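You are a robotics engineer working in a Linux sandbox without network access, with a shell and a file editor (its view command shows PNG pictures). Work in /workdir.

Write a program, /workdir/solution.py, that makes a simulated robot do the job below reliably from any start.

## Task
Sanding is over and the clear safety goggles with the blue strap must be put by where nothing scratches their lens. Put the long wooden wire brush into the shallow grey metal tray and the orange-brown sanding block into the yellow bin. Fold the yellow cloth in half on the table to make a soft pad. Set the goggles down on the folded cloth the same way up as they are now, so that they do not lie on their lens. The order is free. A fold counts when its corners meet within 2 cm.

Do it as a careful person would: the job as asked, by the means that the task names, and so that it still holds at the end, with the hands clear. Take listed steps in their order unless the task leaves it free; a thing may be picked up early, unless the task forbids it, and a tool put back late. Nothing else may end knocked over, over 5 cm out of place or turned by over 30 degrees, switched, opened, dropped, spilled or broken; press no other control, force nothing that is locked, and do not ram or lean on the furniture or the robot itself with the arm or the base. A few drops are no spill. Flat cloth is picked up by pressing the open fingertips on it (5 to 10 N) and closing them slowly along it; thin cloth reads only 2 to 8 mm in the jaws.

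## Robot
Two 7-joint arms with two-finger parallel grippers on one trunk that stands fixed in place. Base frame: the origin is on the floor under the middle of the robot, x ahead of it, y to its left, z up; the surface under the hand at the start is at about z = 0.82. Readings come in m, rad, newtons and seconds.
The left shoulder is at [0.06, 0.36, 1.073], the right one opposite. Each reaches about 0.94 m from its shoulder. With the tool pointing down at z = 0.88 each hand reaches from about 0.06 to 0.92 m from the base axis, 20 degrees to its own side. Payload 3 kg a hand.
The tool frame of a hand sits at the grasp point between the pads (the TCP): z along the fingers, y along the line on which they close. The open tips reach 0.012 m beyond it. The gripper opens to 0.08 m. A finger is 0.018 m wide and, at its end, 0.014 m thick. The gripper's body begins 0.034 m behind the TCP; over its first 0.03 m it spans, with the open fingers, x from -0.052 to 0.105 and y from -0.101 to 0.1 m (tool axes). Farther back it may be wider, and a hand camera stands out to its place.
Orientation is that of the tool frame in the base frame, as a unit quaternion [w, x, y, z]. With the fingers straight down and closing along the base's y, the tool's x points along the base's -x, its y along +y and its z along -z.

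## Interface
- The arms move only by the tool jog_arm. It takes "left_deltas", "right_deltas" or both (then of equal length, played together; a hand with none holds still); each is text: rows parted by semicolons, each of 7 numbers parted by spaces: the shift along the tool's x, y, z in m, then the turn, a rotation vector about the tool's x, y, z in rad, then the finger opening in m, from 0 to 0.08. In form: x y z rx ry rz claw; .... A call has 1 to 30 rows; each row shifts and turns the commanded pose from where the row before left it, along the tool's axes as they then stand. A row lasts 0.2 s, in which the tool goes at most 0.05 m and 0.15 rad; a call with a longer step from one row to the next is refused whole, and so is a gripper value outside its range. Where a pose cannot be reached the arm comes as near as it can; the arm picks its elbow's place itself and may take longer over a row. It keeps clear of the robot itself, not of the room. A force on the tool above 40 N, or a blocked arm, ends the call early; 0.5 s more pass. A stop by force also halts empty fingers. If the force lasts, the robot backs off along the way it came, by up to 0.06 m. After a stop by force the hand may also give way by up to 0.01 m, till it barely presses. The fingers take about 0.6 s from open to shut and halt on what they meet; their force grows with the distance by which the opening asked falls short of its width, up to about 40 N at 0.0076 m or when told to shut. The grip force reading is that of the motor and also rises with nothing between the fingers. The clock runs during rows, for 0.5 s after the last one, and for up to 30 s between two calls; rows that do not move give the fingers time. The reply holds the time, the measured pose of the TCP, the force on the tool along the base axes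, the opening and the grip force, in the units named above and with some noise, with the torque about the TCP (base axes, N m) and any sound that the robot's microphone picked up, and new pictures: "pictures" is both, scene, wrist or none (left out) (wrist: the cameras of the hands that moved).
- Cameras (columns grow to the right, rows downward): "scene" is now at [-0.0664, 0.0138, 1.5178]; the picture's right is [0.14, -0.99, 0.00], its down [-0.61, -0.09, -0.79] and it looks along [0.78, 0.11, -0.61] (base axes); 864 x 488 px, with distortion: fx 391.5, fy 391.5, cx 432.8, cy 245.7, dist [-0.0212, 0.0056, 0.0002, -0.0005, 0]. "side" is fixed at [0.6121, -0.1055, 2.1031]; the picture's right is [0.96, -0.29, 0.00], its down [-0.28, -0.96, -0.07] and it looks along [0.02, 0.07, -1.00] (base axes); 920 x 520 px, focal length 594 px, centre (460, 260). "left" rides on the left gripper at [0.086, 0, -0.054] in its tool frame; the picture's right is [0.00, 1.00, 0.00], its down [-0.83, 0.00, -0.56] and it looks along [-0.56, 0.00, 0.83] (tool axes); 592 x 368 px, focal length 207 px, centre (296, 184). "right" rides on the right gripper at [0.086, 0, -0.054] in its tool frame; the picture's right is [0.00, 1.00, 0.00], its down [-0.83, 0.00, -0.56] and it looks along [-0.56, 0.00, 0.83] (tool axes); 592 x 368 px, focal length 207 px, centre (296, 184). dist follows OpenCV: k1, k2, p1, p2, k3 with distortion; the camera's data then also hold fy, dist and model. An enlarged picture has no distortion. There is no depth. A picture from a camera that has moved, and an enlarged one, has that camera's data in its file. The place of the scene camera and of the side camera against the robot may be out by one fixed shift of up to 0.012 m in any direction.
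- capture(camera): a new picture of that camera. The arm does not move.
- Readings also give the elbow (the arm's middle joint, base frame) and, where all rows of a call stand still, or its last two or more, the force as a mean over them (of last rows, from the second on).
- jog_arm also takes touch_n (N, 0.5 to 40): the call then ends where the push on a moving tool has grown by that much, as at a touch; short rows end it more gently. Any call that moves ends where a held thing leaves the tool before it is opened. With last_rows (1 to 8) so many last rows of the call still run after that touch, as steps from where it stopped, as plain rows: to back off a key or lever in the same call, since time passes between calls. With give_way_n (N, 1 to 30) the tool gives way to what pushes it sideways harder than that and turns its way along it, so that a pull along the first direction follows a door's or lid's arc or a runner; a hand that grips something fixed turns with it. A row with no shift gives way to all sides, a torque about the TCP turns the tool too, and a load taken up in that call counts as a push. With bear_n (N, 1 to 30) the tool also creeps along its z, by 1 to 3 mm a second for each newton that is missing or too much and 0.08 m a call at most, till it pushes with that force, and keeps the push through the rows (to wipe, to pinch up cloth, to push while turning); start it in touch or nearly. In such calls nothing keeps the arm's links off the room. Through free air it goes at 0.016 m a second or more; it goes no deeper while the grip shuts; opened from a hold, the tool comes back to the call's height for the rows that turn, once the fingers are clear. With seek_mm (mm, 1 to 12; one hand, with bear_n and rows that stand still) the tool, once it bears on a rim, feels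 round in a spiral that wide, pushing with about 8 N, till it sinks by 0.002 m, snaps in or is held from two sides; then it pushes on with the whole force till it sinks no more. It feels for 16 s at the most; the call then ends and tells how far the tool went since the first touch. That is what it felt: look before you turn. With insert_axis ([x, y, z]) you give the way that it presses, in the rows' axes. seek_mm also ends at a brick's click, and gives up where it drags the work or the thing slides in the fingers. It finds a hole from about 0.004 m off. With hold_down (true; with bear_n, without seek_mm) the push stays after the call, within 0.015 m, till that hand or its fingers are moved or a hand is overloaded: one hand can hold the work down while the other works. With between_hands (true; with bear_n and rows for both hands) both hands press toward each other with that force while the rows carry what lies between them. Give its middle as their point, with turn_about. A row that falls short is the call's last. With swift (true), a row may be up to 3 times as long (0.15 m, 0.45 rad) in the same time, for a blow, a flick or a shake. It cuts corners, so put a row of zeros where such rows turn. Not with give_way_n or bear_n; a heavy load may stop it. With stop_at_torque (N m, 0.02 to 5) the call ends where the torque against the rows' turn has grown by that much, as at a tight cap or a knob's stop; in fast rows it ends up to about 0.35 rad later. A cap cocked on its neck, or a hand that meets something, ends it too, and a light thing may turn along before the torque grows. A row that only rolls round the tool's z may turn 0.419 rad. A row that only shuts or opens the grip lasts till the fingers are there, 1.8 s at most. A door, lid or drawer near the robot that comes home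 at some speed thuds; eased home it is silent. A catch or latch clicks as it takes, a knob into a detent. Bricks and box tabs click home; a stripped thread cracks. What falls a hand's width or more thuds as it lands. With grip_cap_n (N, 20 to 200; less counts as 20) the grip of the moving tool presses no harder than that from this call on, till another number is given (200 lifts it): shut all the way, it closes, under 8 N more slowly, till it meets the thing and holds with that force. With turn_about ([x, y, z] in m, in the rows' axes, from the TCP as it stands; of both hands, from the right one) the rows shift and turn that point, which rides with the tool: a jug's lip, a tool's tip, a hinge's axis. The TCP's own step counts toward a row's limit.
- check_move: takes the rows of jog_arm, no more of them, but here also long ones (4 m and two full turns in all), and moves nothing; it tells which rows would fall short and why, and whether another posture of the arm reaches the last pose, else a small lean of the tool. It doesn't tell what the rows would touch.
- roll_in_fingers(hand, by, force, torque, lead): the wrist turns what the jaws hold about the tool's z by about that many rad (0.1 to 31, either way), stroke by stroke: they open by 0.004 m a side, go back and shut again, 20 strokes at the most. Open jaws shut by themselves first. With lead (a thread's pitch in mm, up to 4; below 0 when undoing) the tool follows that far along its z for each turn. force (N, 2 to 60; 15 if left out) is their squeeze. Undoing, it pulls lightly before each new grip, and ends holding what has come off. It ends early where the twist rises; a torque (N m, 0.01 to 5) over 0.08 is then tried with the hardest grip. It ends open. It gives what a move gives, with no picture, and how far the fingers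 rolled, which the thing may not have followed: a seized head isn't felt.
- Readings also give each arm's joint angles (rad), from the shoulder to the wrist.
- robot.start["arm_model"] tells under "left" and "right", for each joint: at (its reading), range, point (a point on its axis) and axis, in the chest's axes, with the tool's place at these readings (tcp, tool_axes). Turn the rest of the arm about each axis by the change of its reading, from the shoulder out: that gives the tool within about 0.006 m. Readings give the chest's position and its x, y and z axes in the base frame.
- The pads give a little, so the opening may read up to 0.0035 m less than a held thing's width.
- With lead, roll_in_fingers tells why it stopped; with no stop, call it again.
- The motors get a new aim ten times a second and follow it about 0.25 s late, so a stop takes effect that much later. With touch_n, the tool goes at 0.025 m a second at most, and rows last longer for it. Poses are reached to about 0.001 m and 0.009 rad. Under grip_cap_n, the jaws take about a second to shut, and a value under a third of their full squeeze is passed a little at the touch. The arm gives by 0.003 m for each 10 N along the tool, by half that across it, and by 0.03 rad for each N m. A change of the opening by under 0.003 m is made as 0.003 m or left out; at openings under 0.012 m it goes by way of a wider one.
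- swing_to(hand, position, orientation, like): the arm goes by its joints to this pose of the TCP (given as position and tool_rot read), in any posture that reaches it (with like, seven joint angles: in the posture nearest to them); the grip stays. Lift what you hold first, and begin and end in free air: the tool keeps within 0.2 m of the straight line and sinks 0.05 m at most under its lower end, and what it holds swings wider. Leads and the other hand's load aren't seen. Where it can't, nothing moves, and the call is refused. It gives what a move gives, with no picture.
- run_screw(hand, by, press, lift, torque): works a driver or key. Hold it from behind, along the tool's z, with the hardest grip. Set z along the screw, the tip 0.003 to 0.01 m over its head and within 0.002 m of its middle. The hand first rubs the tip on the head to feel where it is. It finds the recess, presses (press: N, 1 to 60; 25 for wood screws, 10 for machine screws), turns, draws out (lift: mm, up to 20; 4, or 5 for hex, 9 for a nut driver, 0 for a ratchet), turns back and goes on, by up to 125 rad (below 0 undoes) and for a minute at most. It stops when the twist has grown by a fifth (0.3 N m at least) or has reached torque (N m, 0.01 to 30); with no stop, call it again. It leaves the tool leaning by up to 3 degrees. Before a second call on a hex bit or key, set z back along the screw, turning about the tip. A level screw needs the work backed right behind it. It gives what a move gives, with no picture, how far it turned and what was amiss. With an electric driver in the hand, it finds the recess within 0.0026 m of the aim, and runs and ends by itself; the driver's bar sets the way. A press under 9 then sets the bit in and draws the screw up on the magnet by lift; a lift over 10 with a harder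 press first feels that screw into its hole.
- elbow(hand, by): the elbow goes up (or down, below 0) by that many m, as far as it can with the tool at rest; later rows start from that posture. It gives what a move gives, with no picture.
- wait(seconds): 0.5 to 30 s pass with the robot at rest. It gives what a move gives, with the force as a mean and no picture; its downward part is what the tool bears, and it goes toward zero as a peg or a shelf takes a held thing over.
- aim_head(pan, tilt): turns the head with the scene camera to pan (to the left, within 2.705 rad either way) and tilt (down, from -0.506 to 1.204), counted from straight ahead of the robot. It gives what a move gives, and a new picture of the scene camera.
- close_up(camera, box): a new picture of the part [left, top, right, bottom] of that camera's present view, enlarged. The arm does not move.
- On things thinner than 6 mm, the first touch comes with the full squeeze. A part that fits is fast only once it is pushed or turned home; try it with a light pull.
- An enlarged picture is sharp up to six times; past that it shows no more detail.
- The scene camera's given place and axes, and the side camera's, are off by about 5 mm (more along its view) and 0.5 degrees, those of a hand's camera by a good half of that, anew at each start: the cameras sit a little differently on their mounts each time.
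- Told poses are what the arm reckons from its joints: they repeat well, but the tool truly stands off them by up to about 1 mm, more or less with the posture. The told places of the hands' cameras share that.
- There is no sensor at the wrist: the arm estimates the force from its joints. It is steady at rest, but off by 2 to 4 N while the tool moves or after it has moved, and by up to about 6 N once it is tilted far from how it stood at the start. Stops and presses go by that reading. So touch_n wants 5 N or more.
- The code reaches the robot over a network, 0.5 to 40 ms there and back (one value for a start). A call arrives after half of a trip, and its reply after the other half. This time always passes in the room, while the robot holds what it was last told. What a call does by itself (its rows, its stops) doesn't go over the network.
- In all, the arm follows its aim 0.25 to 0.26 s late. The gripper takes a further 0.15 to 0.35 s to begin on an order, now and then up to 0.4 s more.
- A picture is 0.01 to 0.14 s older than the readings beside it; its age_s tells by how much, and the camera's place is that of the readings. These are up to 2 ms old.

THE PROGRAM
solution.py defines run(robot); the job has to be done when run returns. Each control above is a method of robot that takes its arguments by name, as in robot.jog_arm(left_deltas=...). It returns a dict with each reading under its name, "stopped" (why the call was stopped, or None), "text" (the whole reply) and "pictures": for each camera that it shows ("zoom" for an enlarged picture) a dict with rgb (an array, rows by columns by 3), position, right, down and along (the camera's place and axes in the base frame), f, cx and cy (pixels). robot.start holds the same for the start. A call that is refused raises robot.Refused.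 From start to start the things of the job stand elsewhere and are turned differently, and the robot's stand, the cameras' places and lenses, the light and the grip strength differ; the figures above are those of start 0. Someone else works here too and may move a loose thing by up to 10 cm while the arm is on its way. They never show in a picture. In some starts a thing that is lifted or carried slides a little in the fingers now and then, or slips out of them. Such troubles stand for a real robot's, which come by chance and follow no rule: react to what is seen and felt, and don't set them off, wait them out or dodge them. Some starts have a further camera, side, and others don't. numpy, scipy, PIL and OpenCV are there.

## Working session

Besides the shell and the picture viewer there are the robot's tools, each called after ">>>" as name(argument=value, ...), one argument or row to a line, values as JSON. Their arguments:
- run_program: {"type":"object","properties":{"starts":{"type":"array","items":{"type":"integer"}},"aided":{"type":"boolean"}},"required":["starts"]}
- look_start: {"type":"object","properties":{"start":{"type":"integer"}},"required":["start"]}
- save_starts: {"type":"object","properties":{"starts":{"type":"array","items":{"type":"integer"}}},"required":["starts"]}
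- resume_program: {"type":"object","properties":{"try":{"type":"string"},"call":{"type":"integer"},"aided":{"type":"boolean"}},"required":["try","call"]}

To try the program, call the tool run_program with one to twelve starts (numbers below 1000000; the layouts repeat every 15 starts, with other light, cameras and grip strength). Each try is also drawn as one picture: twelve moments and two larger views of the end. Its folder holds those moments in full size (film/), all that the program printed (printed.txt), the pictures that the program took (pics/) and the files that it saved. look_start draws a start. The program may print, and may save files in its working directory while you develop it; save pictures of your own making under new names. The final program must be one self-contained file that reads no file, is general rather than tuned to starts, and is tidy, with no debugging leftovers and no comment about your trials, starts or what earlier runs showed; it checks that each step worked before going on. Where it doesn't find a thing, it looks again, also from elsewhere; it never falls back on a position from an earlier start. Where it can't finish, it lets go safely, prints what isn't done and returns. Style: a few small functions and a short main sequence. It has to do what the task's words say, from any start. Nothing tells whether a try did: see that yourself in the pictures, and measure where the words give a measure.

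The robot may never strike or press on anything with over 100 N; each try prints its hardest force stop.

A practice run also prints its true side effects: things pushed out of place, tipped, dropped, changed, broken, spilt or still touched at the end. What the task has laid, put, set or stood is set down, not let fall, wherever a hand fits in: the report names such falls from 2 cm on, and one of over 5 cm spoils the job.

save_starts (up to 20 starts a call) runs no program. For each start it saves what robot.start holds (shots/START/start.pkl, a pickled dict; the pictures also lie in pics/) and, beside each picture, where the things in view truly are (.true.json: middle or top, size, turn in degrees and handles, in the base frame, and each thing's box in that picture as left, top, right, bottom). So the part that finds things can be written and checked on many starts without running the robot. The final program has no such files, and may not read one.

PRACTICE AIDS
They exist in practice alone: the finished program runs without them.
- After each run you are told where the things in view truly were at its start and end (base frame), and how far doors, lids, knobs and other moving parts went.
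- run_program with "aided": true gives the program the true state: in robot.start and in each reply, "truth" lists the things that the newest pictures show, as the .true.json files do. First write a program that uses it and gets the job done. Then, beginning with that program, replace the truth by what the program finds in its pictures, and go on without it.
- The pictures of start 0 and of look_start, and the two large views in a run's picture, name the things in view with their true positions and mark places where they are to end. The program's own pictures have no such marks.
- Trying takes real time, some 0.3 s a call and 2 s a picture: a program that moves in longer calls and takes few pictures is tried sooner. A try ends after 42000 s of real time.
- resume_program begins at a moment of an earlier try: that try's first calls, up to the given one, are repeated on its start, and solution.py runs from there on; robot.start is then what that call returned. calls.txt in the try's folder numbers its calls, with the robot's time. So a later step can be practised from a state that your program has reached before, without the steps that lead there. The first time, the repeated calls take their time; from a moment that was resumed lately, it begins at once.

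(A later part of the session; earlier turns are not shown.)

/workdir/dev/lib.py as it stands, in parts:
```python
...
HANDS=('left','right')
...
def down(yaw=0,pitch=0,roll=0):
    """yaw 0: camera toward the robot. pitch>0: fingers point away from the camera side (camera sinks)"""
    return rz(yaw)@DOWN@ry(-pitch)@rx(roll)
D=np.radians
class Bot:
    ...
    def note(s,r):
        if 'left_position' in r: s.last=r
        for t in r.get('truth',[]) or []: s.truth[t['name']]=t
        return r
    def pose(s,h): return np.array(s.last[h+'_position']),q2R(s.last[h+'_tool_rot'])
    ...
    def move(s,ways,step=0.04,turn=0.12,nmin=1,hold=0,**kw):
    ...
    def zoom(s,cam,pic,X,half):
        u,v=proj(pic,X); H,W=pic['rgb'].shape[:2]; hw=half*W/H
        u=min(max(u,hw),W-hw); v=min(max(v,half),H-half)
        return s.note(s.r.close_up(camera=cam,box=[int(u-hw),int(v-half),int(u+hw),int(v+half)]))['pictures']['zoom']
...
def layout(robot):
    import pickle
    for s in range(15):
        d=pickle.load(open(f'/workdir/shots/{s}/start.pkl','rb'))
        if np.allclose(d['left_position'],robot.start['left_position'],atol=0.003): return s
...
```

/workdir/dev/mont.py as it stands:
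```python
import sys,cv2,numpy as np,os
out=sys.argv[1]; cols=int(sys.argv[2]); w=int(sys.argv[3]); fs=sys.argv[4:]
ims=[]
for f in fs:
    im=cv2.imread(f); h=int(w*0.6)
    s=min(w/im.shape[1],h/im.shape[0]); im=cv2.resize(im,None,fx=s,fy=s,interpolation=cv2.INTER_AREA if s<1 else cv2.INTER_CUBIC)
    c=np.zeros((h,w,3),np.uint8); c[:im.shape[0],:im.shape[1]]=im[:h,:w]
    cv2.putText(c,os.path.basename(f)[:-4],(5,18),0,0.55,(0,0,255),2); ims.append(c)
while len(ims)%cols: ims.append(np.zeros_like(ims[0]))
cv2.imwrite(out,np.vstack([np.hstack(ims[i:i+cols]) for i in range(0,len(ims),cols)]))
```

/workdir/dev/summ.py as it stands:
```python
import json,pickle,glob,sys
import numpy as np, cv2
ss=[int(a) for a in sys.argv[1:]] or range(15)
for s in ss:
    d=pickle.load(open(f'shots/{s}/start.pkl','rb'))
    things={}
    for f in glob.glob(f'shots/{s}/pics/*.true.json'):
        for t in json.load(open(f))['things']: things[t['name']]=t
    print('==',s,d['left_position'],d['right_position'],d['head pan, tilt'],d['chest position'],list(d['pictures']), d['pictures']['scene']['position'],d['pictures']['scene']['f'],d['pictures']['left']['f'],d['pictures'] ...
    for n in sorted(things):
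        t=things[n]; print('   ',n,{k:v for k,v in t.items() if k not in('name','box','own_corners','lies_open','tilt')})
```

View /workdir/dev/m.jpg

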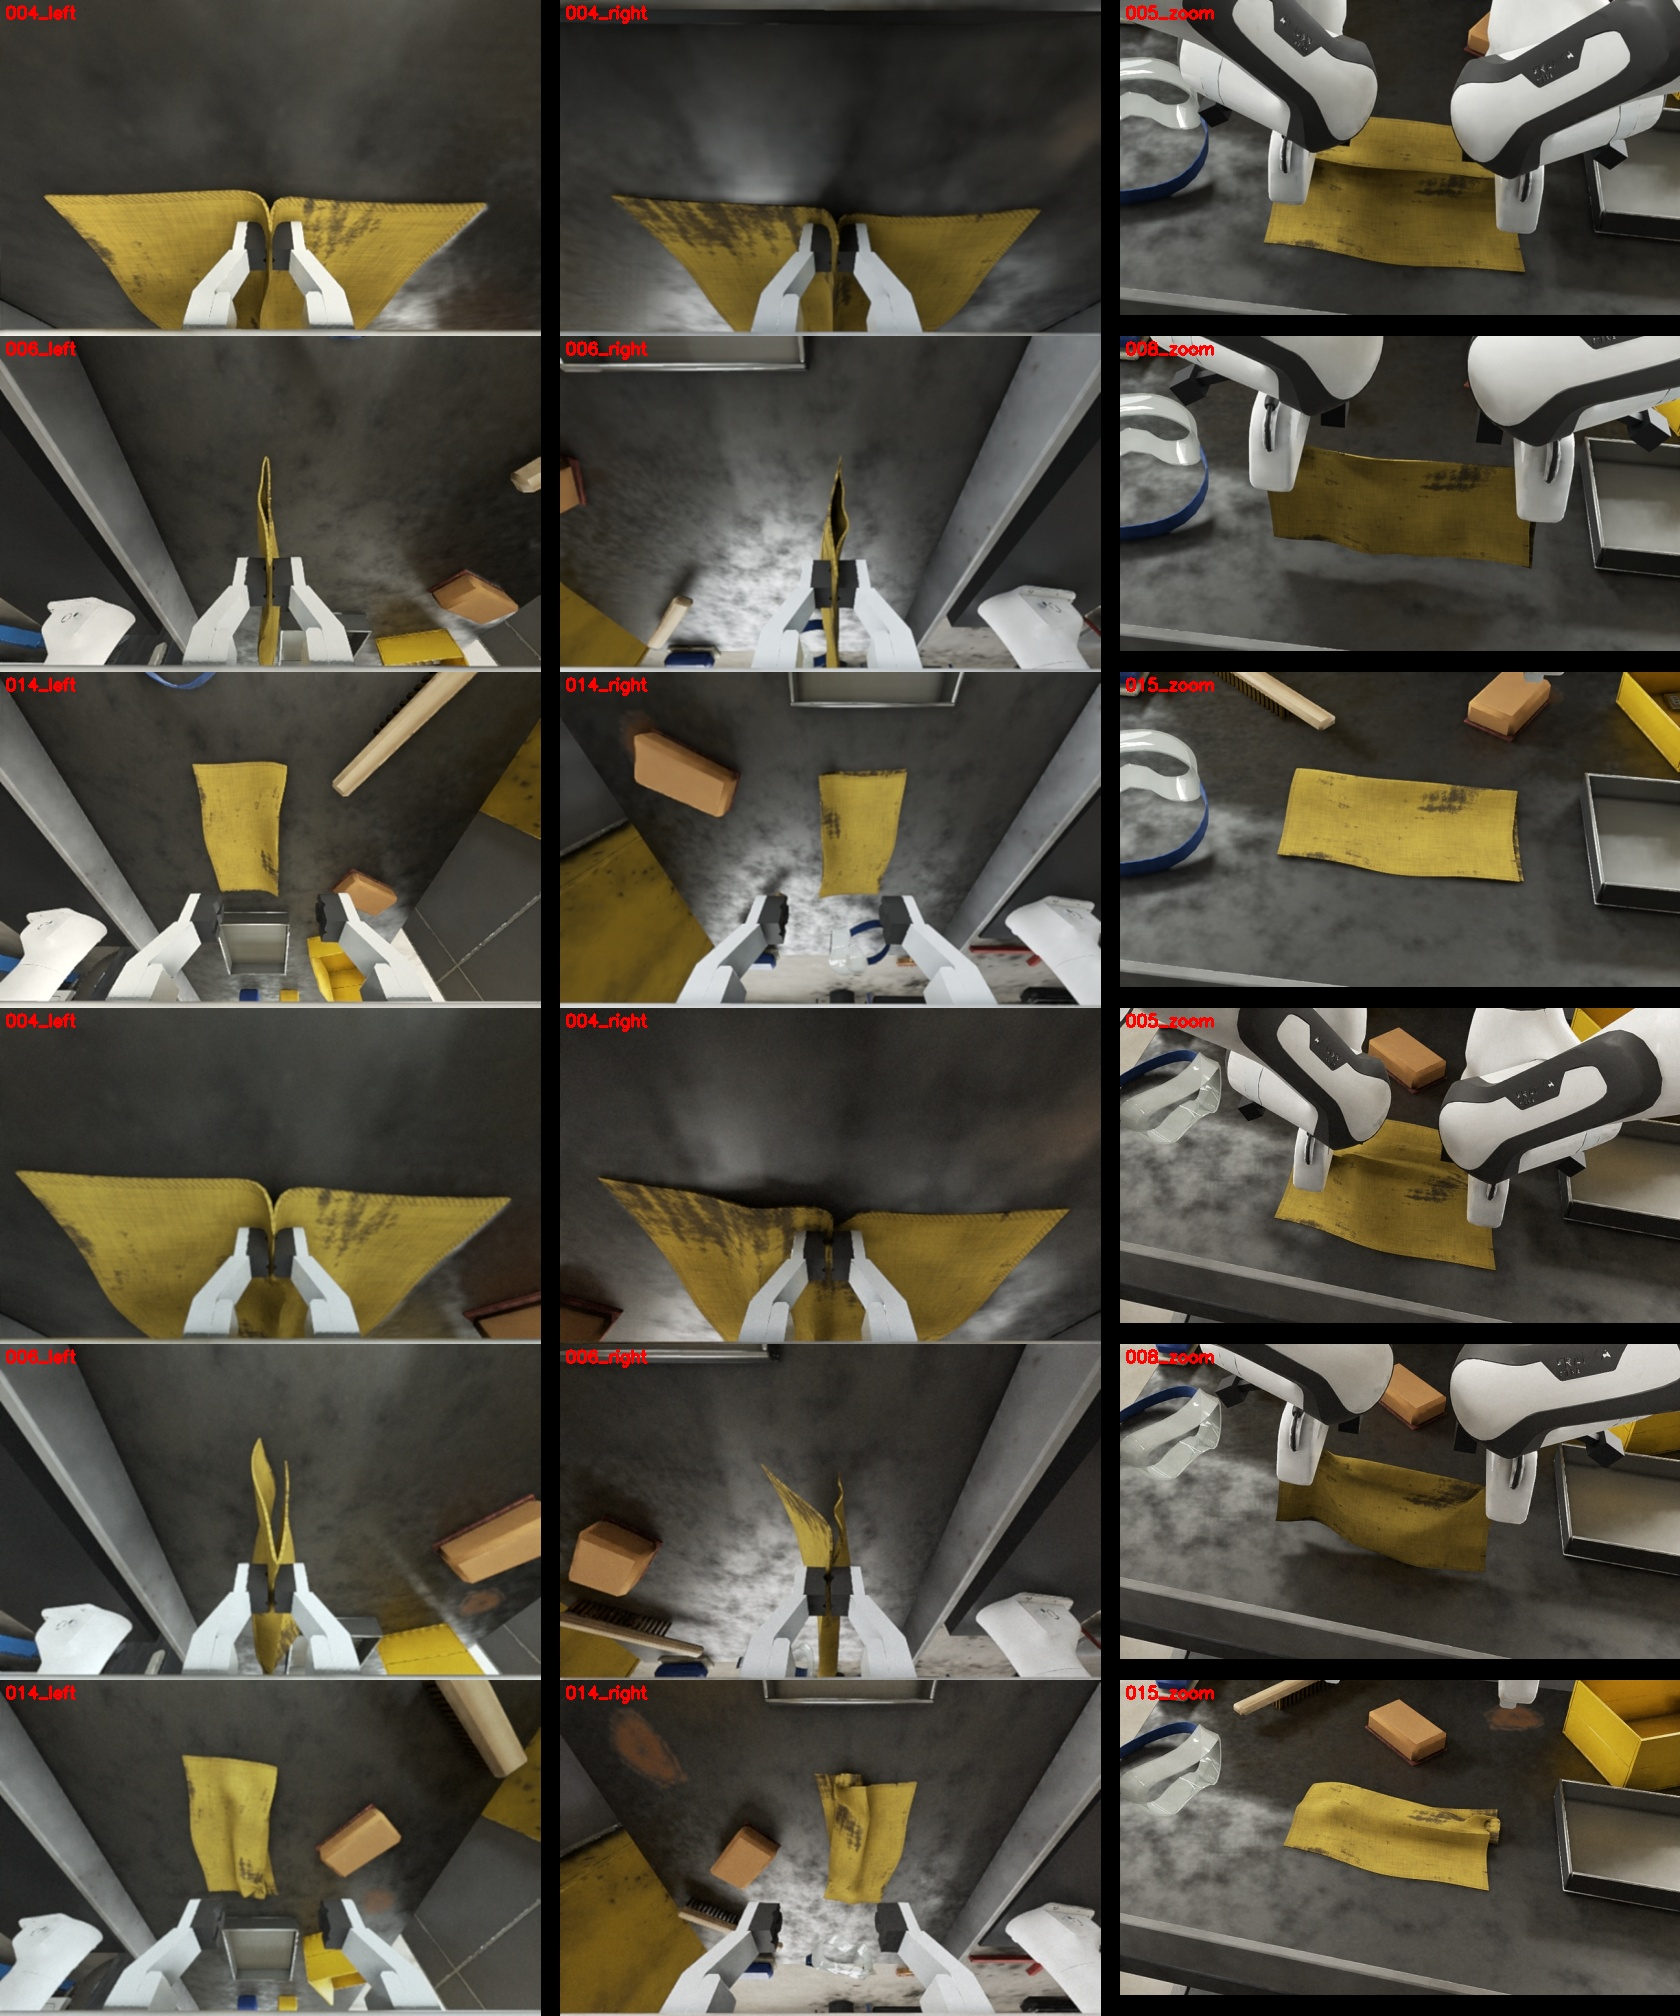

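```bash
cd /workdir; cat > solution.py <<'E'
import sys; sys.path.insert(0,'/workdir/dev')
from lib import *
import time
def run(robot):
    b=Bot(robot); t0=time.time(); lay=layout(robot); rng=np.random.default_rng(lay)
    sc=robot.start['pictures']['scene']
    C=np.array(b.truth['polishing cloth']['own_corners']); fr,fl,nl,nr=C
    def look(tag):
        b.zoom('scene',sc,C.mean(0)+[0,0,0.03],60)
        t=b.truth['polishing cloth']; c=np.array(t['own_corners'])
        print(tag,'move',np.round((c-C)[:,0]*1000),'gap',np.round(1000*np.linalg.norm((c[:2]-c[[3,2]]),axis=1)),t['top_z'],t['lies_open'],[b.last[h+'_grip_width'] for h in HANDS],round(time.time()-t0))
    up=np.array([0,0,1.]); X=np.array([1.,0,0])
    w=[0.06,0.07,0.08][lay%3]; iy=[0.015,0.03][lay//3%2]; n=[8,16][lay//6%2]
    print('w',w,'iy',iy,'n',n)
    R={'left':down(D(-90)),'right':down(D(90))}
    P={'left':(fl+nl)/2+[0,-iy,0],'right':(fr+nr)/2+[0,iy,0]}
    for h in HANDS: P[h][:2]+=rng.uniform(-0.003,0.003,2)
    b.move({h:[(P[h]+up*0.15,R[h],w),(P[h]+up*0.016,R[h],w)] for h in HANDS})
    r=b.move({h:[(b.pose(h)[0],b.pose(h)[1],w)] for h in HANDS},nmin=5,bear_n=8)
    rows='; '.join(f'0 0 0 0 0 {0.003*(-1)**k} {w*(1-k/n):.4f}' for k in range(1,n+1))+'; 0 0 0 0 0 0 0'
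    r=b.note(robot.jog_arm(left_deltas=rows,right_deltas=rows,bear_n=8,pictures='wrist')); b.claw={h:0 for h in HANDS}
    look('closed')
    b.move({h:[(P[h]+up*0.145,R[h],0.0),(P[h]+up*0.145-X*0.06,R[h],0.0)] for h in HANDS},step=0.015,pictures='wrist')
    look('lift')
    b.move({h:[(P[h]+up*0.11-X*0.02,R[h],0.0),(P[h]+up*0.03+X*0.07,R[h],0.0),(P[h]+up*0.022+X*0.085,R[h],0.0)] for h in HANDS},step=0.012)
    b.move({h:[(b.pose(h)[0],R[h],0.05)] for h in HANDS},nmin=1)
    b.move({h:[(b.pose(h)[0]+up*0.2,R[h],0.05)] for h in HANDS},step=0.03,pictures='wrist')
    look('up')
E
```

```text
(no output)
```

>>> run_program(
  starts=[0,1,2,3,4,5,6,7,8,9,10,11],
  aided=true,
)

```text
start 0: the program ran to its end; ended at 19 s after 10 calls; force stops 0; side effects: none; picture: runs/007_start0/film.png
truly, at the start (base frame, m): wire brush middle [0.852, 0.223, 0.839], turned 51.0 degrees; silver plug tray top [0.644, -0.3, 0.824], turned 90.0 degrees; sanding block middle [0.88, -0.091, 0.837], turned -30.0 degrees; parts bin middle [0.896, -0.365, 0.87], turned -157.0 degrees; polishing cloth middle [0.599, 0.031, 0.821], its own corners [[0.732, -0.105, 0.821], [0.736, 0.155, 0.821], [0.473, 0.162, 0.821], [0.469, -0.098, 0.821]], 100% lying open; body repair table top top [0.71, -0.2, 0.82], turned 90.0 degrees; safety goggles middle [0.609, 0.33, 0.857], turned 111.0 degrees; plug tray middle [0.644, -0.3, 0.837], turned 90.0 degrees
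truly, at the end (base frame, m): wire brush middle [0.852, 0.223, 0.839], turned 51.0 degrees; silver plug tray top [0.644, -0.3, 0.824], turned 90.0 degrees; sanding block middle [0.88, -0.091, 0.837], turned -30.0 degrees; parts bin middle [0.896, -0.365, 0.87], turned -157.0 degrees; polishing cloth middle [0.642, 0.032, 0.823], its own corners [[0.58, -0.101, 0.821], [0.589, 0.159, 0.821], [0.582, 0.161, 0.823], [0.576, -0.095, 0.822]], 54% lying open; body repair table top top [0.71, -0.2, 0.82], turned 90.0 degrees; safety goggles middle [0.609, 0.33, 0.857], turned 111.0 degrees; plug tray middle [0.644, -0.3, 0.837], turned 90.0 degrees; wheel weight middle [0.86, -0.293, 0.827], turned -145.0 degrees; wheel weight middle [0.905, -0.267, 0.827], turned -146.0 degrees; wheel weight middle [0.881, -0.33, 0.827], turned -156.0 degrees; wheel weight middle [0.923, -0.31, 0.827], turned -169.0 degrees; felt pad middle [0.9, 0.43, 0.84], turned -180.0 degrees
w 0.06 iy 0.015 n 8
closed move [-28. -25.  27.  28.] gap [207. 211.] 0.842 0.84 [0.0025, 0.0029] 27
lift move [-180. -186.   63.   69.] gap [15. 14.] 0.97 0.16 [0.0025, 0.0029] 45
up move [-152. -147.  109.  107.] gap [7. 8.] 0.842 0.54 [0.0504, 0.05] 75

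start 1: the program ran to its end; ended at 19 s after 10 calls; force stops 0; side effects: none; picture: runs/007_start1/film.png
truly, at the start (base frame, m): wire brush middle [0.892, 0.23, 0.839], turned -37.0 degrees; silver plug tray top [0.665, -0.3, 0.824], turned 90.0 degrees; sanding block middle [0.83, 0.042, 0.837], turned 47.0 degrees; parts bin middle [0.888, -0.324, 0.87], turned 28.0 degrees; polishing cloth middle [0.599, 0.032, 0.821], its own corners [[0.732, -0.105, 0.821], [0.736, 0.156, 0.821], [0.473, 0.163, 0.821], [0.469, -0.098, 0.821]], 100% lying open; body repair table top top [0.71, -0.2, 0.82], turned 90.0 degrees; safety goggles middle [0.661, 0.373, 0.857], turned -26.0 degrees; plug tray middle [0.665, -0.3, 0.837], turned 90.0 degrees
truly, at the end (base frame, m): wire brush middle [0.892, 0.23, 0.839], turned -37.0 degrees; silver plug tray top [0.665, -0.3, 0.824], turned 90.0 degrees; sanding block middle [0.83, 0.042, 0.837], turned 47.0 degrees; parts bin middle [0.888, -0.324, 0.87], turned 28.0 degrees; polishing cloth middle [0.641, 0.032, 0.823], its own corners [[0.579, -0.1, 0.821], [0.587, 0.159, 0.821], [0.581, 0.162, 0.823], [0.578, -0.097, 0.822]], 54% lying open; body repair table top top [0.71, -0.2, 0.82], turned 90.0 degrees; safety goggles middle [0.661, 0.373, 0.857], turned -26.0 degrees; plug tray middle [0.665, -0.3, 0.837], turned 90.0 degrees; felt pad middle [0.9, 0.43, 0.84], turned -180.0 degrees; wheel weight middle [0.866, -0.381, 0.827], turned 16.0 degrees; wheel weight middle [0.906, -0.357, 0.827], turned 29.0 degrees; wheel weight middle [0.888, -0.422, 0.827], turned 39.0 degrees; wheel weight middle [0.931, -0.392, 0.827], turned 40.0 degrees
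w 0.07 iy 0.015 n 8
closed move [-26. -24.  28.  30.] gap [207. 211.] 0.842 0.86 [0.0026, 0.0032] 29
lift move [-178. -187.   72.   72.] gap [15.  4.] 0.968 0.15 [0.0026, 0.0029] 48
up move [-153. -149.  108.  109.] gap [3. 7.] 0.842 0.54 [0.0502, 0.0496] 78

start 2: the program crashed; ended at 0 s after 1 calls; force stops 0; side effects: none; picture: runs/007_start2/film.png
truly, at the start (base frame, m): wire brush middle [0.834, 0.076, 0.839], turned -35.0 degrees; silver plug tray top [0.527, -0.4, 0.824], turned 90.0 degrees; sanding block middle [0.744, -0.091, 0.837], turned 70.0 degrees; parts bin middle [0.756, -0.341, 0.87], turned -137.0 degrees; polishing cloth middle [0.499, -0.069, 0.821], its own corners [[0.632, -0.205, 0.821], [0.636, 0.055, 0.821], [0.373, 0.062, 0.821], [0.369, -0.198, 0.821]], 100% lying open; body repair table top top [0.61, -0.3, 0.82], turned 90.0 degrees; safety goggles middle [0.538, 0.246, 0.857], turned -113.0 degrees; plug tray middle [0.527, -0.4, 0.837], turned 90.0 degrees; wheel weight middle [0.697, -0.286, 0.827], turned -125.0 degrees; wheel weight middle [0.73, -0.313, 0.827], turned -136.0 degrees; wheel weight middle [0.731, -0.246, 0.827], turned -126.0 degrees; wheel weight middle [0.762, -0.28, 0.827], turned -148.0 degrees; felt pad middle [0.8, 0.33, 0.84], turned -180.0 degrees
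truly, at the end (base frame, m): wire brush middle [0.834, 0.076, 0.839], turned -35.0 degrees; silver plug tray top [0.527, -0.4, 0.824], turned 90.0 degrees; sanding block middle [0.744, -0.091, 0.837], turned 70.0 degrees; parts bin middle [0.756, -0.341, 0.87], turned -137.0 degrees; polishing cloth middle [0.499, -0.069, 0.821], its own corners [[0.632, -0.205, 0.821], [0.636, 0.055, 0.821], [0.373, 0.062, 0.821], [0.369, -0.198, 0.821]], 100% lying open; body repair table top top [0.61, -0.3, 0.82], turned 90.0 degrees; safety goggles middle [0.538, 0.246, 0.857], turned -113.0 degrees; plug tray middle [0.527, -0.4, 0.837], turned 90.0 degrees; wheel weight middle [0.697, -0.286, 0.827], turned -125.0 degrees; wheel weight middle [0.73, -0.313, 0.827], turned -136.0 degrees; wheel weight middle [0.731, -0.246, 0.827], turned -126.0 degrees; wheel weight middle [0.762, -0.28, 0.827], turned -148.0 degrees; felt pad middle [0.8, 0.33, 0.84], turned -180.0 degrees
w 0.08 iy 0.015 n 8
Traceback (most recent call last):
  File "solution.py", line 18, in run
    b.move({h:[(P[h]+up*0.15,R[h],w),(P[h]+up*0.016,R[h],w)] for h in HANDS})
    ~~~~~~^^^^^^^^^^^^^^^^^^^^^^^^^^^^^^^^^^^^^^^^^^^^^^^^^^^^^^^^^^^^^^^^^^^
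  File "/workdir/dev/lib.py", line 47, in move
    r=s.note(s.r.jog_arm(**a,**kw))
             ~~~~~~~~~~~^^^^^^^^^^
Refused: 0.08009 is not a number from 0 to 0.08

start 3: the program ran to its end; ended at 19 s after 10 calls; force stops 0; side effects: none; picture: runs/007_start3/film.png
truly, at the start (base frame, m): wire brush middle [0.829, 0.208, 0.839], turned 75.0 degrees; silver plug tray top [0.5, -0.275, 0.824], turned 90.0 degrees; sanding block middle [0.871, -0.073, 0.837], turned 163.0 degrees; parts bin middle [0.784, -0.283, 0.87], turned -79.0 degrees; polishing cloth middle [0.549, 0.082, 0.821], its own corners [[0.682, -0.055, 0.821], [0.686, 0.206, 0.821], [0.423, 0.213, 0.821], [0.419, -0.048, 0.821]], 100% lying open; body repair table top top [0.66, -0.15, 0.82], turned 90.0 degrees; safety goggles middle [0.533, 0.397, 0.857], turned 134.0 degrees; wheel weight middle [0.691, -0.253, 0.827], turned -69.0 degrees; wheel weight middle [0.736, -0.245, 0.827], turned -91.0 degrees; plug tray middle [0.5, -0.275, 0.837], turned 90.0 degrees; wheel weight middle [0.706, -0.303, 0.827], turned -67.0 degrees; wheel weight middle [0.747, -0.29, 0.827], turned -78.0 degrees
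truly, at the end (base frame, m): wire brush middle [0.829, 0.208, 0.839], turned 75.0 degrees; silver plug tray top [0.5, -0.275, 0.824], turned 90.0 degrees; sanding block middle [0.871, -0.073, 0.837], turned 163.0 degrees; parts bin middle [0.784, -0.283, 0.87], turned -79.0 degrees; polishing cloth middle [0.592, 0.081, 0.823], its own corners [[0.534, -0.054, 0.821], [0.533, 0.207, 0.821], [0.529, 0.208, 0.823], [0.534, -0.049, 0.822]], 55% lying open; body repair table top top [0.66, -0.15, 0.82], turned 90.0 degrees; safety goggles middle [0.533, 0.397, 0.857], turned 134.0 degrees; wheel weight middle [0.736, -0.245, 0.827], turned -91.0 degrees; plug tray middle [0.5, -0.275, 0.837], turned 90.0 degrees; wheel weight middle [0.706, -0.303, 0.827], turned -67.0 degrees; wheel weight middle [0.747, -0.29, 0.827], turned -78.0 degrees; felt pad middle [0.85, 0.48, 0.84], turned -180.0 degrees
w 0.06 iy 0.03 n 8
closed move [-22. -30.  24.  33.] gap [208. 209.] 0.842 0.87 [0.0024, 0.0024] 27
lift move [-193. -192.   67.   69.] gap [8. 6.] 0.971 0.1 [0.0024, 0.0024] 46
up move [-148. -153.  106.  115.] gap [5. 5.] 0.842 0.55 [0.0504, 0.0496] 76

start 4: the program ran to its end; ended at 19 s after 10 calls; force stops 0; side effects: none; picture: runs/007_start4/film.png
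truly, at the start (base frame, m): wire brush middle [0.853, 0.219, 0.839], turned 27.0 degrees; silver plug tray top [0.617, -0.25, 0.824], turned 90.0 degrees; sanding block middle [0.762, 0.037, 0.837], turned 141.0 degrees; parts bin middle [0.828, -0.401, 0.87], turned -20.0 degrees; polishing cloth middle [0.549, 0.082, 0.821], its own corners [[0.682, -0.055, 0.821], [0.686, 0.206, 0.821], [0.423, 0.213, 0.821], [0.419, -0.048, 0.821]], 100% lying open; body repair table top top [0.66, -0.15, 0.82], turned 90.0 degrees; safety goggles middle [0.459, 0.414, 0.857], turned -143.0 degrees; plug tray middle [0.617, -0.25, 0.837], turned 90.0 degrees
truly, at the end (base frame, m): wire brush middle [0.853, 0.219, 0.839], turned 27.0 degrees; silver plug tray top [0.617, -0.25, 0.824], turned 90.0 degrees; sanding block middle [0.762, 0.037, 0.837], turned 141.0 degrees; parts bin middle [0.828, -0.401, 0.87], turned -20.0 degrees; polishing cloth middle [0.596, 0.085, 0.823], its own corners [[0.534, -0.048, 0.821], [0.542, 0.213, 0.821], [0.537, 0.213, 0.823], [0.533, -0.043, 0.822]], 54% lying open; body repair table top top [0.66, -0.15, 0.82], turned 90.0 degrees; safety goggles middle [0.459, 0.414, 0.857], turned -143.0 degrees; plug tray middle [0.617, -0.25, 0.837], turned 90.0 degrees; felt pad middle [0.85, 0.48, 0.84], turned -180.0 degrees
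w 0.07 iy 0.03 n 8
closed move [-22. -27.  28.  34.] gap [207. 208.] 0.842 0.86 [0.0036, 0.0032] 27
lift move [-192. -182.   79.   70.] gap [7. 5.] 0.972 0.12 [0.0025, 0.0031] 47
up move [-148. -144.  114.  114.] gap [5. 5.] 0.842 0.54 [0.0495, 0.0502] 79

start 5: the program crashed; ended at 0 s after 1 calls; force stops 0; side effects: none; picture: runs/007_start5/film.png
truly, at the start (base frame, m): wire brush middle [0.815, 0.205, 0.839], turned 26.0 degrees; silver plug tray top [0.57, -0.25, 0.824], turned 90.0 degrees; sanding block middle [0.775, 0.046, 0.837], turned -51.0 degrees; parts bin middle [0.766, -0.483, 0.87], turned -84.0 degrees; polishing cloth middle [0.549, 0.081, 0.821], its own corners [[0.682, -0.055, 0.821], [0.686, 0.205, 0.821], [0.423, 0.212, 0.821], [0.419, -0.048, 0.821]], 100% lying open; body repair table top top [0.66, -0.15, 0.82], turned 90.0 degrees; safety goggles middle [0.455, 0.379, 0.857], turned 147.0 degrees; plug tray middle [0.57, -0.25, 0.837], turned 90.0 degrees; wheel weight middle [0.675, -0.446, 0.827], turned -73.0 degrees
truly, at the end (base frame, m): wire brush middle [0.815, 0.205, 0.839], turned 26.0 degrees; silver plug tray top [0.57, -0.25, 0.824], turned 90.0 degrees; sanding block middle [0.775, 0.046, 0.837], turned -51.0 degrees; parts bin middle [0.766, -0.483, 0.87], turned -84.0 degrees; polishing cloth middle [0.549, 0.081, 0.821], its own corners [[0.682, -0.055, 0.821], [0.686, 0.205, 0.821], [0.423, 0.212, 0.821], [0.419, -0.048, 0.821]], 100% lying open; body repair table top top [0.66, -0.15, 0.82], turned 90.0 degrees; safety goggles middle [0.455, 0.379, 0.857], turned 147.0 degrees; plug tray middle [0.57, -0.25, 0.837], turned 90.0 degrees; wheel weight middle [0.675, -0.446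, 0.827], turned -73.0 degrees
w 0.08 iy 0.03 n 8
Traceback (most recent call last):
  File "solution.py", line 18, in run
    b.move({h:[(P[h]+up*0.15,R[h],w),(P[h]+up*0.016,R[h],w)] for h in HANDS})
    ~~~~~~^^^^^^^^^^^^^^^^^^^^^^^^^^^^^^^^^^^^^^^^^^^^^^^^^^^^^^^^^^^^^^^^^^^
  File "/workdir/dev/lib.py", line 47, in move
    r=s.note(s.r.jog_arm(**a,**kw))
             ~~~~~~~~~~~^^^^^^^^^^
Refused: 0.08009 is not a number from 0 to 0.08

start 6: the program ran to its end; ended at 22 s after 10 calls; force stops 0; side effects: none; picture: runs/007_start6/film.png
truly, at the start (base frame, m): wire brush middle [0.933, 0.143, 0.839], turned -175.0 degrees; silver plug tray top [0.596, -0.3, 0.824], turned 90.0 degrees; sanding block middle [0.813, 0.016, 0.837], turned -146.0 degrees; parts bin middle [0.827, -0.309, 0.87], turned 41.0 degrees; polishing cloth middle [0.599, 0.031, 0.821], its own corners [[0.732, -0.105, 0.821], [0.736, 0.155, 0.821], [0.473, 0.162, 0.821], [0.469, -0.098, 0.821]], 100% lying open; body repair table top top [0.71, -0.2, 0.82], turned 90.0 degrees; safety goggles middle [0.51, 0.365, 0.857], turned 17.0 degrees; plug tray middle [0.596, -0.3, 0.837], turned 90.0 degrees
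truly, at the end (base frame, m): wire brush middle [0.933, 0.143, 0.839], turned -175.0 degrees; silver plug tray top [0.596, -0.3, 0.824], turned 90.0 degrees; sanding block middle [0.813, 0.016, 0.837], turned -146.0 degrees; parts bin middle [0.827, -0.309, 0.87], turned 41.0 degrees; polishing cloth middle [0.642, 0.031, 0.823], its own corners [[0.581, -0.101, 0.821], [0.588, 0.159, 0.821], [0.581, 0.159, 0.823], [0.58, -0.098, 0.822]], 54% lying open; body repair table top top [0.71, -0.2, 0.82], turned 90.0 degrees; safety goggles middle [0.51, 0.365, 0.857], turned 17.0 degrees; plug tray middle [0.596, -0.3, 0.837], turned 90.0 degrees; wheel weight middle [0.852, -0.337, 0.827], turned 42.0 degrees; wheel weight middle [0.819, -0.369, 0.827], turned 29.0 degrees; wheel weight middle [0.884, -0.366, 0.827], turned 53.0 degrees; felt pad middle [0.9, 0.43, 0.84], turned -180.0 degrees; wheel weight middle [0.849, -0.405, 0.827], turned 52.0 degrees
w 0.06 iy 0.015 n 16
closed move [-26. -26.  26.  30.] gap [207. 211.] 0.842 0.84 [0.0026, 0.0026] 37
lift move [-177. -190.   65.   69.] gap [18.  8.] 0.969 0.13 [0.0026, 0.0026] 58
up move [-151. -148.  108.  111.] gap [3. 7.] 0.842 0.54 [0.0502, 0.0497] 92

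start 7: the program ran to its end; ended at 21 s after 10 calls; force stops 0; side effects: none; picture: runs/007_start7/film.png
truly, at the start (base frame, m): wire brush middle [0.741, 0.141, 0.839], turned -73.0 degrees; silver plug tray top [0.45, -0.246, 0.824], turned 90.0 degrees; sanding block middle [0.618, -0.112, 0.837], turned 77.0 degrees; parts bin middle [0.829, -0.351, 0.87], turned 69.0 degrees; polishing cloth middle [0.499, 0.132, 0.821], its own corners [[0.632, -0.005, 0.821], [0.636, 0.256, 0.821], [0.373, 0.263, 0.821], [0.369, 0.002, 0.821]], 100% lying open; body repair table top top [0.61, -0.1, 0.82], turned 90.0 degrees; safety goggles middle [0.503, 0.469, 0.857], turned -156.0 degrees; plug tray middle [0.45, -0.246, 0.837], turned 90.0 degrees
truly, at the end (base frame, m): wire brush middle [0.741, 0.141, 0.839], turned -73.0 degrees; silver plug tray top [0.45, -0.246, 0.824], turned 90.0 degrees; sanding block middle [0.618, -0.112, 0.837], turned 77.0 degrees; parts bin middle [0.829, -0.351, 0.87], turned 69.0 degrees; polishing cloth middle [0.547, 0.131, 0.828], its own corners [[0.552, 0.005, 0.821], [0.49, 0.226, 0.821], [0.483, 0.26, 0.821], [0.488, 0.003, 0.821]], 51% lying open; body repair table top top [0.61, -0.1, 0.82], turned 90.0 degrees; safety goggles middle [0.503, 0.469, 0.857], turned -156.0 degrees; plug tray middle [0.45, -0.246, 0.837], turned 90.0 degrees; felt pad middle [0.8, 0.53, 0.84], turned -180.0 degrees
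w 0.07 iy 0.015 n 16
closed move [-26. -24.  27.  32.] gap [205. 212.] 0.842 0.86 [0.0028, 0.0025] 34
lift move [-157. -186.   65.   60.] gap [46. 12.] 0.97 0.17 [0.0028, 0.0025] 53
up move [ -80. -146.  110.  119.] gap [64. 35.] 0.847 0.51 [0.0498, 0.0501] 88

start 8: the program crashed; ended at 0 s after 1 calls; force stops 0; side effects: none; picture: runs/007_start8/film.png
truly, at the start (base frame, m): wire brush middle [0.737, 0.155, 0.839], turned -39.0 degrees; silver plug tray top [0.581, -0.2, 0.824], turned 90.0 degrees; sanding block middle [0.743, -0.036, 0.837], turned -134.0 degrees; parts bin middle [0.784, -0.284, 0.87], turned -177.0 degrees; polishing cloth middle [0.499, 0.131, 0.821], its own corners [[0.632, -0.005, 0.821], [0.636, 0.255, 0.821], [0.373, 0.262, 0.821], [0.369, 0.002, 0.821]], 100% lying open; body repair table top top [0.61, -0.1, 0.82], turned 90.0 degrees; safety goggles middle [0.595, 0.431, 0.857], turned -178.0 degrees; plug tray middle [0.581, -0.2, 0.837], turned 90.0 degrees; wheel weight middle [0.774, -0.204, 0.827], turned -165.0 degrees; wheel weight middle [0.781, -0.246, 0.827], turned -176.0 degrees
truly, at the end (base frame, m): wire brush middle [0.737, 0.155, 0.839], turned -39.0 degrees; silver plug tray top [0.581, -0.2, 0.824], turned 90.0 degrees; sanding block middle [0.743, -0.036, 0.837], turned -134.0 degrees; parts bin middle [0.784, -0.284, 0.87], turned -177.0 degrees; polishing cloth middle [0.499, 0.131, 0.821], its own corners [[0.632, -0.005, 0.821], [0.636, 0.255, 0.821], [0.373, 0.262, 0.821], [0.369, 0.002, 0.821]], 100% lying open; body repair table top top [0.61, -0.1, 0.82], turned 90.0 degrees; safety goggles middle [0.595, 0.431, 0.857], turned -178.0 degrees; plug tray middle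 [0.581, -0.2, 0.837], turned 90.0 degrees; wheel weight middle [0.774, -0.204, 0.827], turned -165.0 degrees; wheel weight middle [0.781, -0.246, 0.827], turned -176.0 degrees
w 0.08 iy 0.015 n 16
Traceback (most recent call last):
  File "solution.py", line 18, in run
    b.move({h:[(P[h]+up*0.15,R[h],w),(P[h]+up*0.016,R[h],w)] for h in HANDS})
    ~~~~~~^^^^^^^^^^^^^^^^^^^^^^^^^^^^^^^^^^^^^^^^^^^^^^^^^^^^^^^^^^^^^^^^^^^
  File "/workdir/dev/lib.py", line 47, in move
    r=s.note(s.r.jog_arm(**a,**kw))
             ~~~~~~~~~~~^^^^^^^^^^
Refused: 0.08009 is not a number from 0 to 0.08

start 9: the program ran to its end; ended at 20 s after 10 calls; force stops 0; side effects: none; picture: runs/007_start9/film.png
truly, at the start (base frame, m): wire brush middle [0.825, 0.185, 0.839], turned -8.0 degrees; silver plug tray top [0.571, -0.25, 0.824], turned 90.0 degrees; sanding block middle [0.789, 0.005, 0.837], turned 106.0 degrees; parts bin middle [0.796, -0.286, 0.87], turned -7.0 degrees; polishing cloth middle [0.499, 0.081, 0.821], its own corners [[0.632, -0.055, 0.821], [0.636, 0.205, 0.821], [0.373, 0.212, 0.821], [0.369, -0.048, 0.821]], 100% lying open; body repair table top top [0.61, -0.15, 0.82], turned 90.0 degrees; safety goggles middle [0.582, 0.337, 0.857], turned 168.0 degrees; plug tray middle [0.571, -0.25, 0.837], turned 90.0 degrees; wheel weight middle [0.745, -0.32, 0.827], turned -19.0 degrees; wheel weight middle [0.792, -0.324, 0.827], turned -6.0 degrees; wheel weight middle [0.739, -0.366, 0.827], turned 4.0 degrees
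truly, at the end (base frame, m): wire brush middle [0.825, 0.185, 0.839], turned -8.0 degrees; silver plug tray top [0.571, -0.25, 0.824], turned 90.0 degrees; sanding block middle [0.789, 0.005, 0.837], turned 106.0 degrees; parts bin middle [0.796, -0.286, 0.87], turned -7.0 degrees; polishing cloth middle [0.544, 0.084, 0.823], its own corners [[0.481, -0.049, 0.821], [0.49, 0.212, 0.821], [0.487, 0.213, 0.823], [0.48, -0.043, 0.822]], 55% lying open; body repair table top top [0.61, -0.15, 0.82], turned 90.0 degrees; safety goggles middle [0.582, 0.337, 0.857], turned 168.0 degrees; plug tray middle [0.571, -0.25, 0.837], turned 90.0 degrees; wheel weight middle [0.745, -0.32, 0.827], turned -19.0 degrees; felt pad middle [0.8, 0.48, 0.84], turned -180.0 degrees; wheel weight middle [0.792, -0.324, 0.827], turned -6.0 degrees; wheel weight middle [0.739, -0.366, 0.827], turned 4.0 degrees
w 0.06 iy 0.03 n 16
closed move [-23. -24.  29.  32.] gap [208. 210.] 0.842 0.86 [0.0023, 0.0026] 33
lift move [-180. -183.   80.   80.] gap [8. 2.] 0.97 0.11 [0.0023, 0.0026] 50
up move [-151. -146.  114.  111.] gap [6. 4.] 0.842 0.55 [0.0502, 0.0502] 81

start 10: the program ran to its end; ended at 21 s after 10 calls; force stops 0; side effects: none; picture: runs/007_start10/film.png
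truly, at the start (base frame, m): wire brush middle [0.708, 0.034, 0.839], turned 92.0 degrees; silver plug tray top [0.45, -0.234, 0.824], turned 90.0 degrees; sanding block middle [0.656, -0.23, 0.837], turned 134.0 degrees; parts bin middle [0.826, -0.421, 0.87], turned -3.0 degrees; polishing cloth middle [0.499, 0.132, 0.821], its own corners [[0.632, -0.005, 0.821], [0.636, 0.256, 0.821], [0.373, 0.263, 0.821], [0.369, 0.002, 0.821]], 100% lying open; body repair table top top [0.61, -0.1, 0.82], turned 90.0 degrees; safety goggles middle [0.52, 0.484, 0.857], turned -177.0 degrees; plug tray middle [0.45, -0.234, 0.837], turned 90.0 degrees; felt pad middle [0.8, 0.53, 0.84], turned -180.0 degrees
truly, at the end (base frame, m): wire brush middle [0.708, 0.034, 0.839], turned 92.0 degrees; silver plug tray top [0.45, -0.234, 0.824], turned 90.0 degrees; sanding block middle [0.656, -0.23, 0.837], turned 134.0 degrees; parts bin middle [0.826, -0.421, 0.87], turned -3.0 degrees; polishing cloth middle [0.545, 0.134, 0.823], its own corners [[0.484, 0.0, 0.821], [0.489, 0.26, 0.821], [0.485, 0.262, 0.823], [0.483, 0.005, 0.822]], 55% lying open; body repair table top top [0.61, -0.1, 0.82], turned 90.0 degrees; safety goggles middle [0.52, 0.484, 0.857], turned -177.0 degrees; plug tray middle [0.45, -0.234, 0.837], turned 90.0 degrees; felt pad middle [0.8, 0.53, 0.84], turned -180.0 degrees
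w 0.07 iy 0.03 n 16
closed move [-24. -25.  30.  32.] gap [207. 208.] 0.842 0.86 [0.0026, 0.0038] 35
lift move [-181. -180.   82.   69.] gap [15.  4.] 0.97 0.12 [0.0026, 0.0026] 54
up move [-148. -147.  112.  114.] gap [5. 5.] 0.842 0.55 [0.0499, 0.0499] 85

start 11: the program crashed; ended at 0 s after 1 calls; force stops 0; side effects: none; picture: runs/007_start11/film.png
truly, at the start (base frame, m): wire brush middle [0.891, 0.02, 0.839], turned -163.0 degrees; silver plug tray top [0.686, -0.4, 0.824], turned 90.0 degrees; sanding block middle [0.926, -0.196, 0.837], turned -177.0 degrees; parts bin middle [0.898, -0.417, 0.87], turned 92.0 degrees; polishing cloth middle [0.599, -0.068, 0.821], its own corners [[0.732, -0.205, 0.821], [0.736, 0.056, 0.821], [0.473, 0.063, 0.821], [0.469, -0.198, 0.821]], 100% lying open; body repair table top top [0.71, -0.3, 0.82], turned 90.0 degrees; safety goggles middle [0.64, 0.264, 0.857], turned -12.0 degrees; plug tray middle [0.686, -0.4, 0.837], turned 90.0 degrees
truly, at the end (base frame, m): wire brush middle [0.891, 0.02, 0.839], turned -163.0 degrees; silver plug tray top [0.686, -0.4, 0.824], turned 90.0 degrees; sanding block middle [0.926, -0.196, 0.837], turned -177.0 degrees; parts bin middle [0.898, -0.417, 0.87], turned 92.0 degrees; polishing cloth middle [0.599, -0.068, 0.821], its own corners [[0.732, -0.205, 0.821], [0.736, 0.056, 0.821], [0.473, 0.063, 0.821], [0.469, -0.198, 0.821]], 100% lying open; body repair table top top [0.71, -0.3, 0.82], turned 90.0 degrees; safety goggles middle [0.64, 0.264, 0.857], turned -12.0 degrees; plug tray middle [0.686, -0.4, 0.837], turned 90.0 degrees
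w 0.08 iy 0.03 n 16
Traceback (most recent call last):
  File "solution.py", line 18, in run
    b.move({h:[(P[h]+up*0.15,R[h],w),(P[h]+up*0.016,R[h],w)] for h in HANDS})
    ~~~~~~^^^^^^^^^^^^^^^^^^^^^^^^^^^^^^^^^^^^^^^^^^^^^^^^^^^^^^^^^^^^^^^^^^^
  File "/workdir/dev/lib.py", line 47, in move
    r=s.note(s.r.jog_arm(**a,**kw))
             ~~~~~~~~~~~^^^^^^^^^^
Refused: 0.08019 is not a number from 0 to 0.08
```

```bash
cd /workdir
python3 dev/mont.py dev/m.jpg 3 560 $(ls runs/007_start7/pics/*.png | sed -n '5,13p') $(ls runs/007_start10/pics/*.png | sed -n '8,13p')
```

```text
(no output)
```

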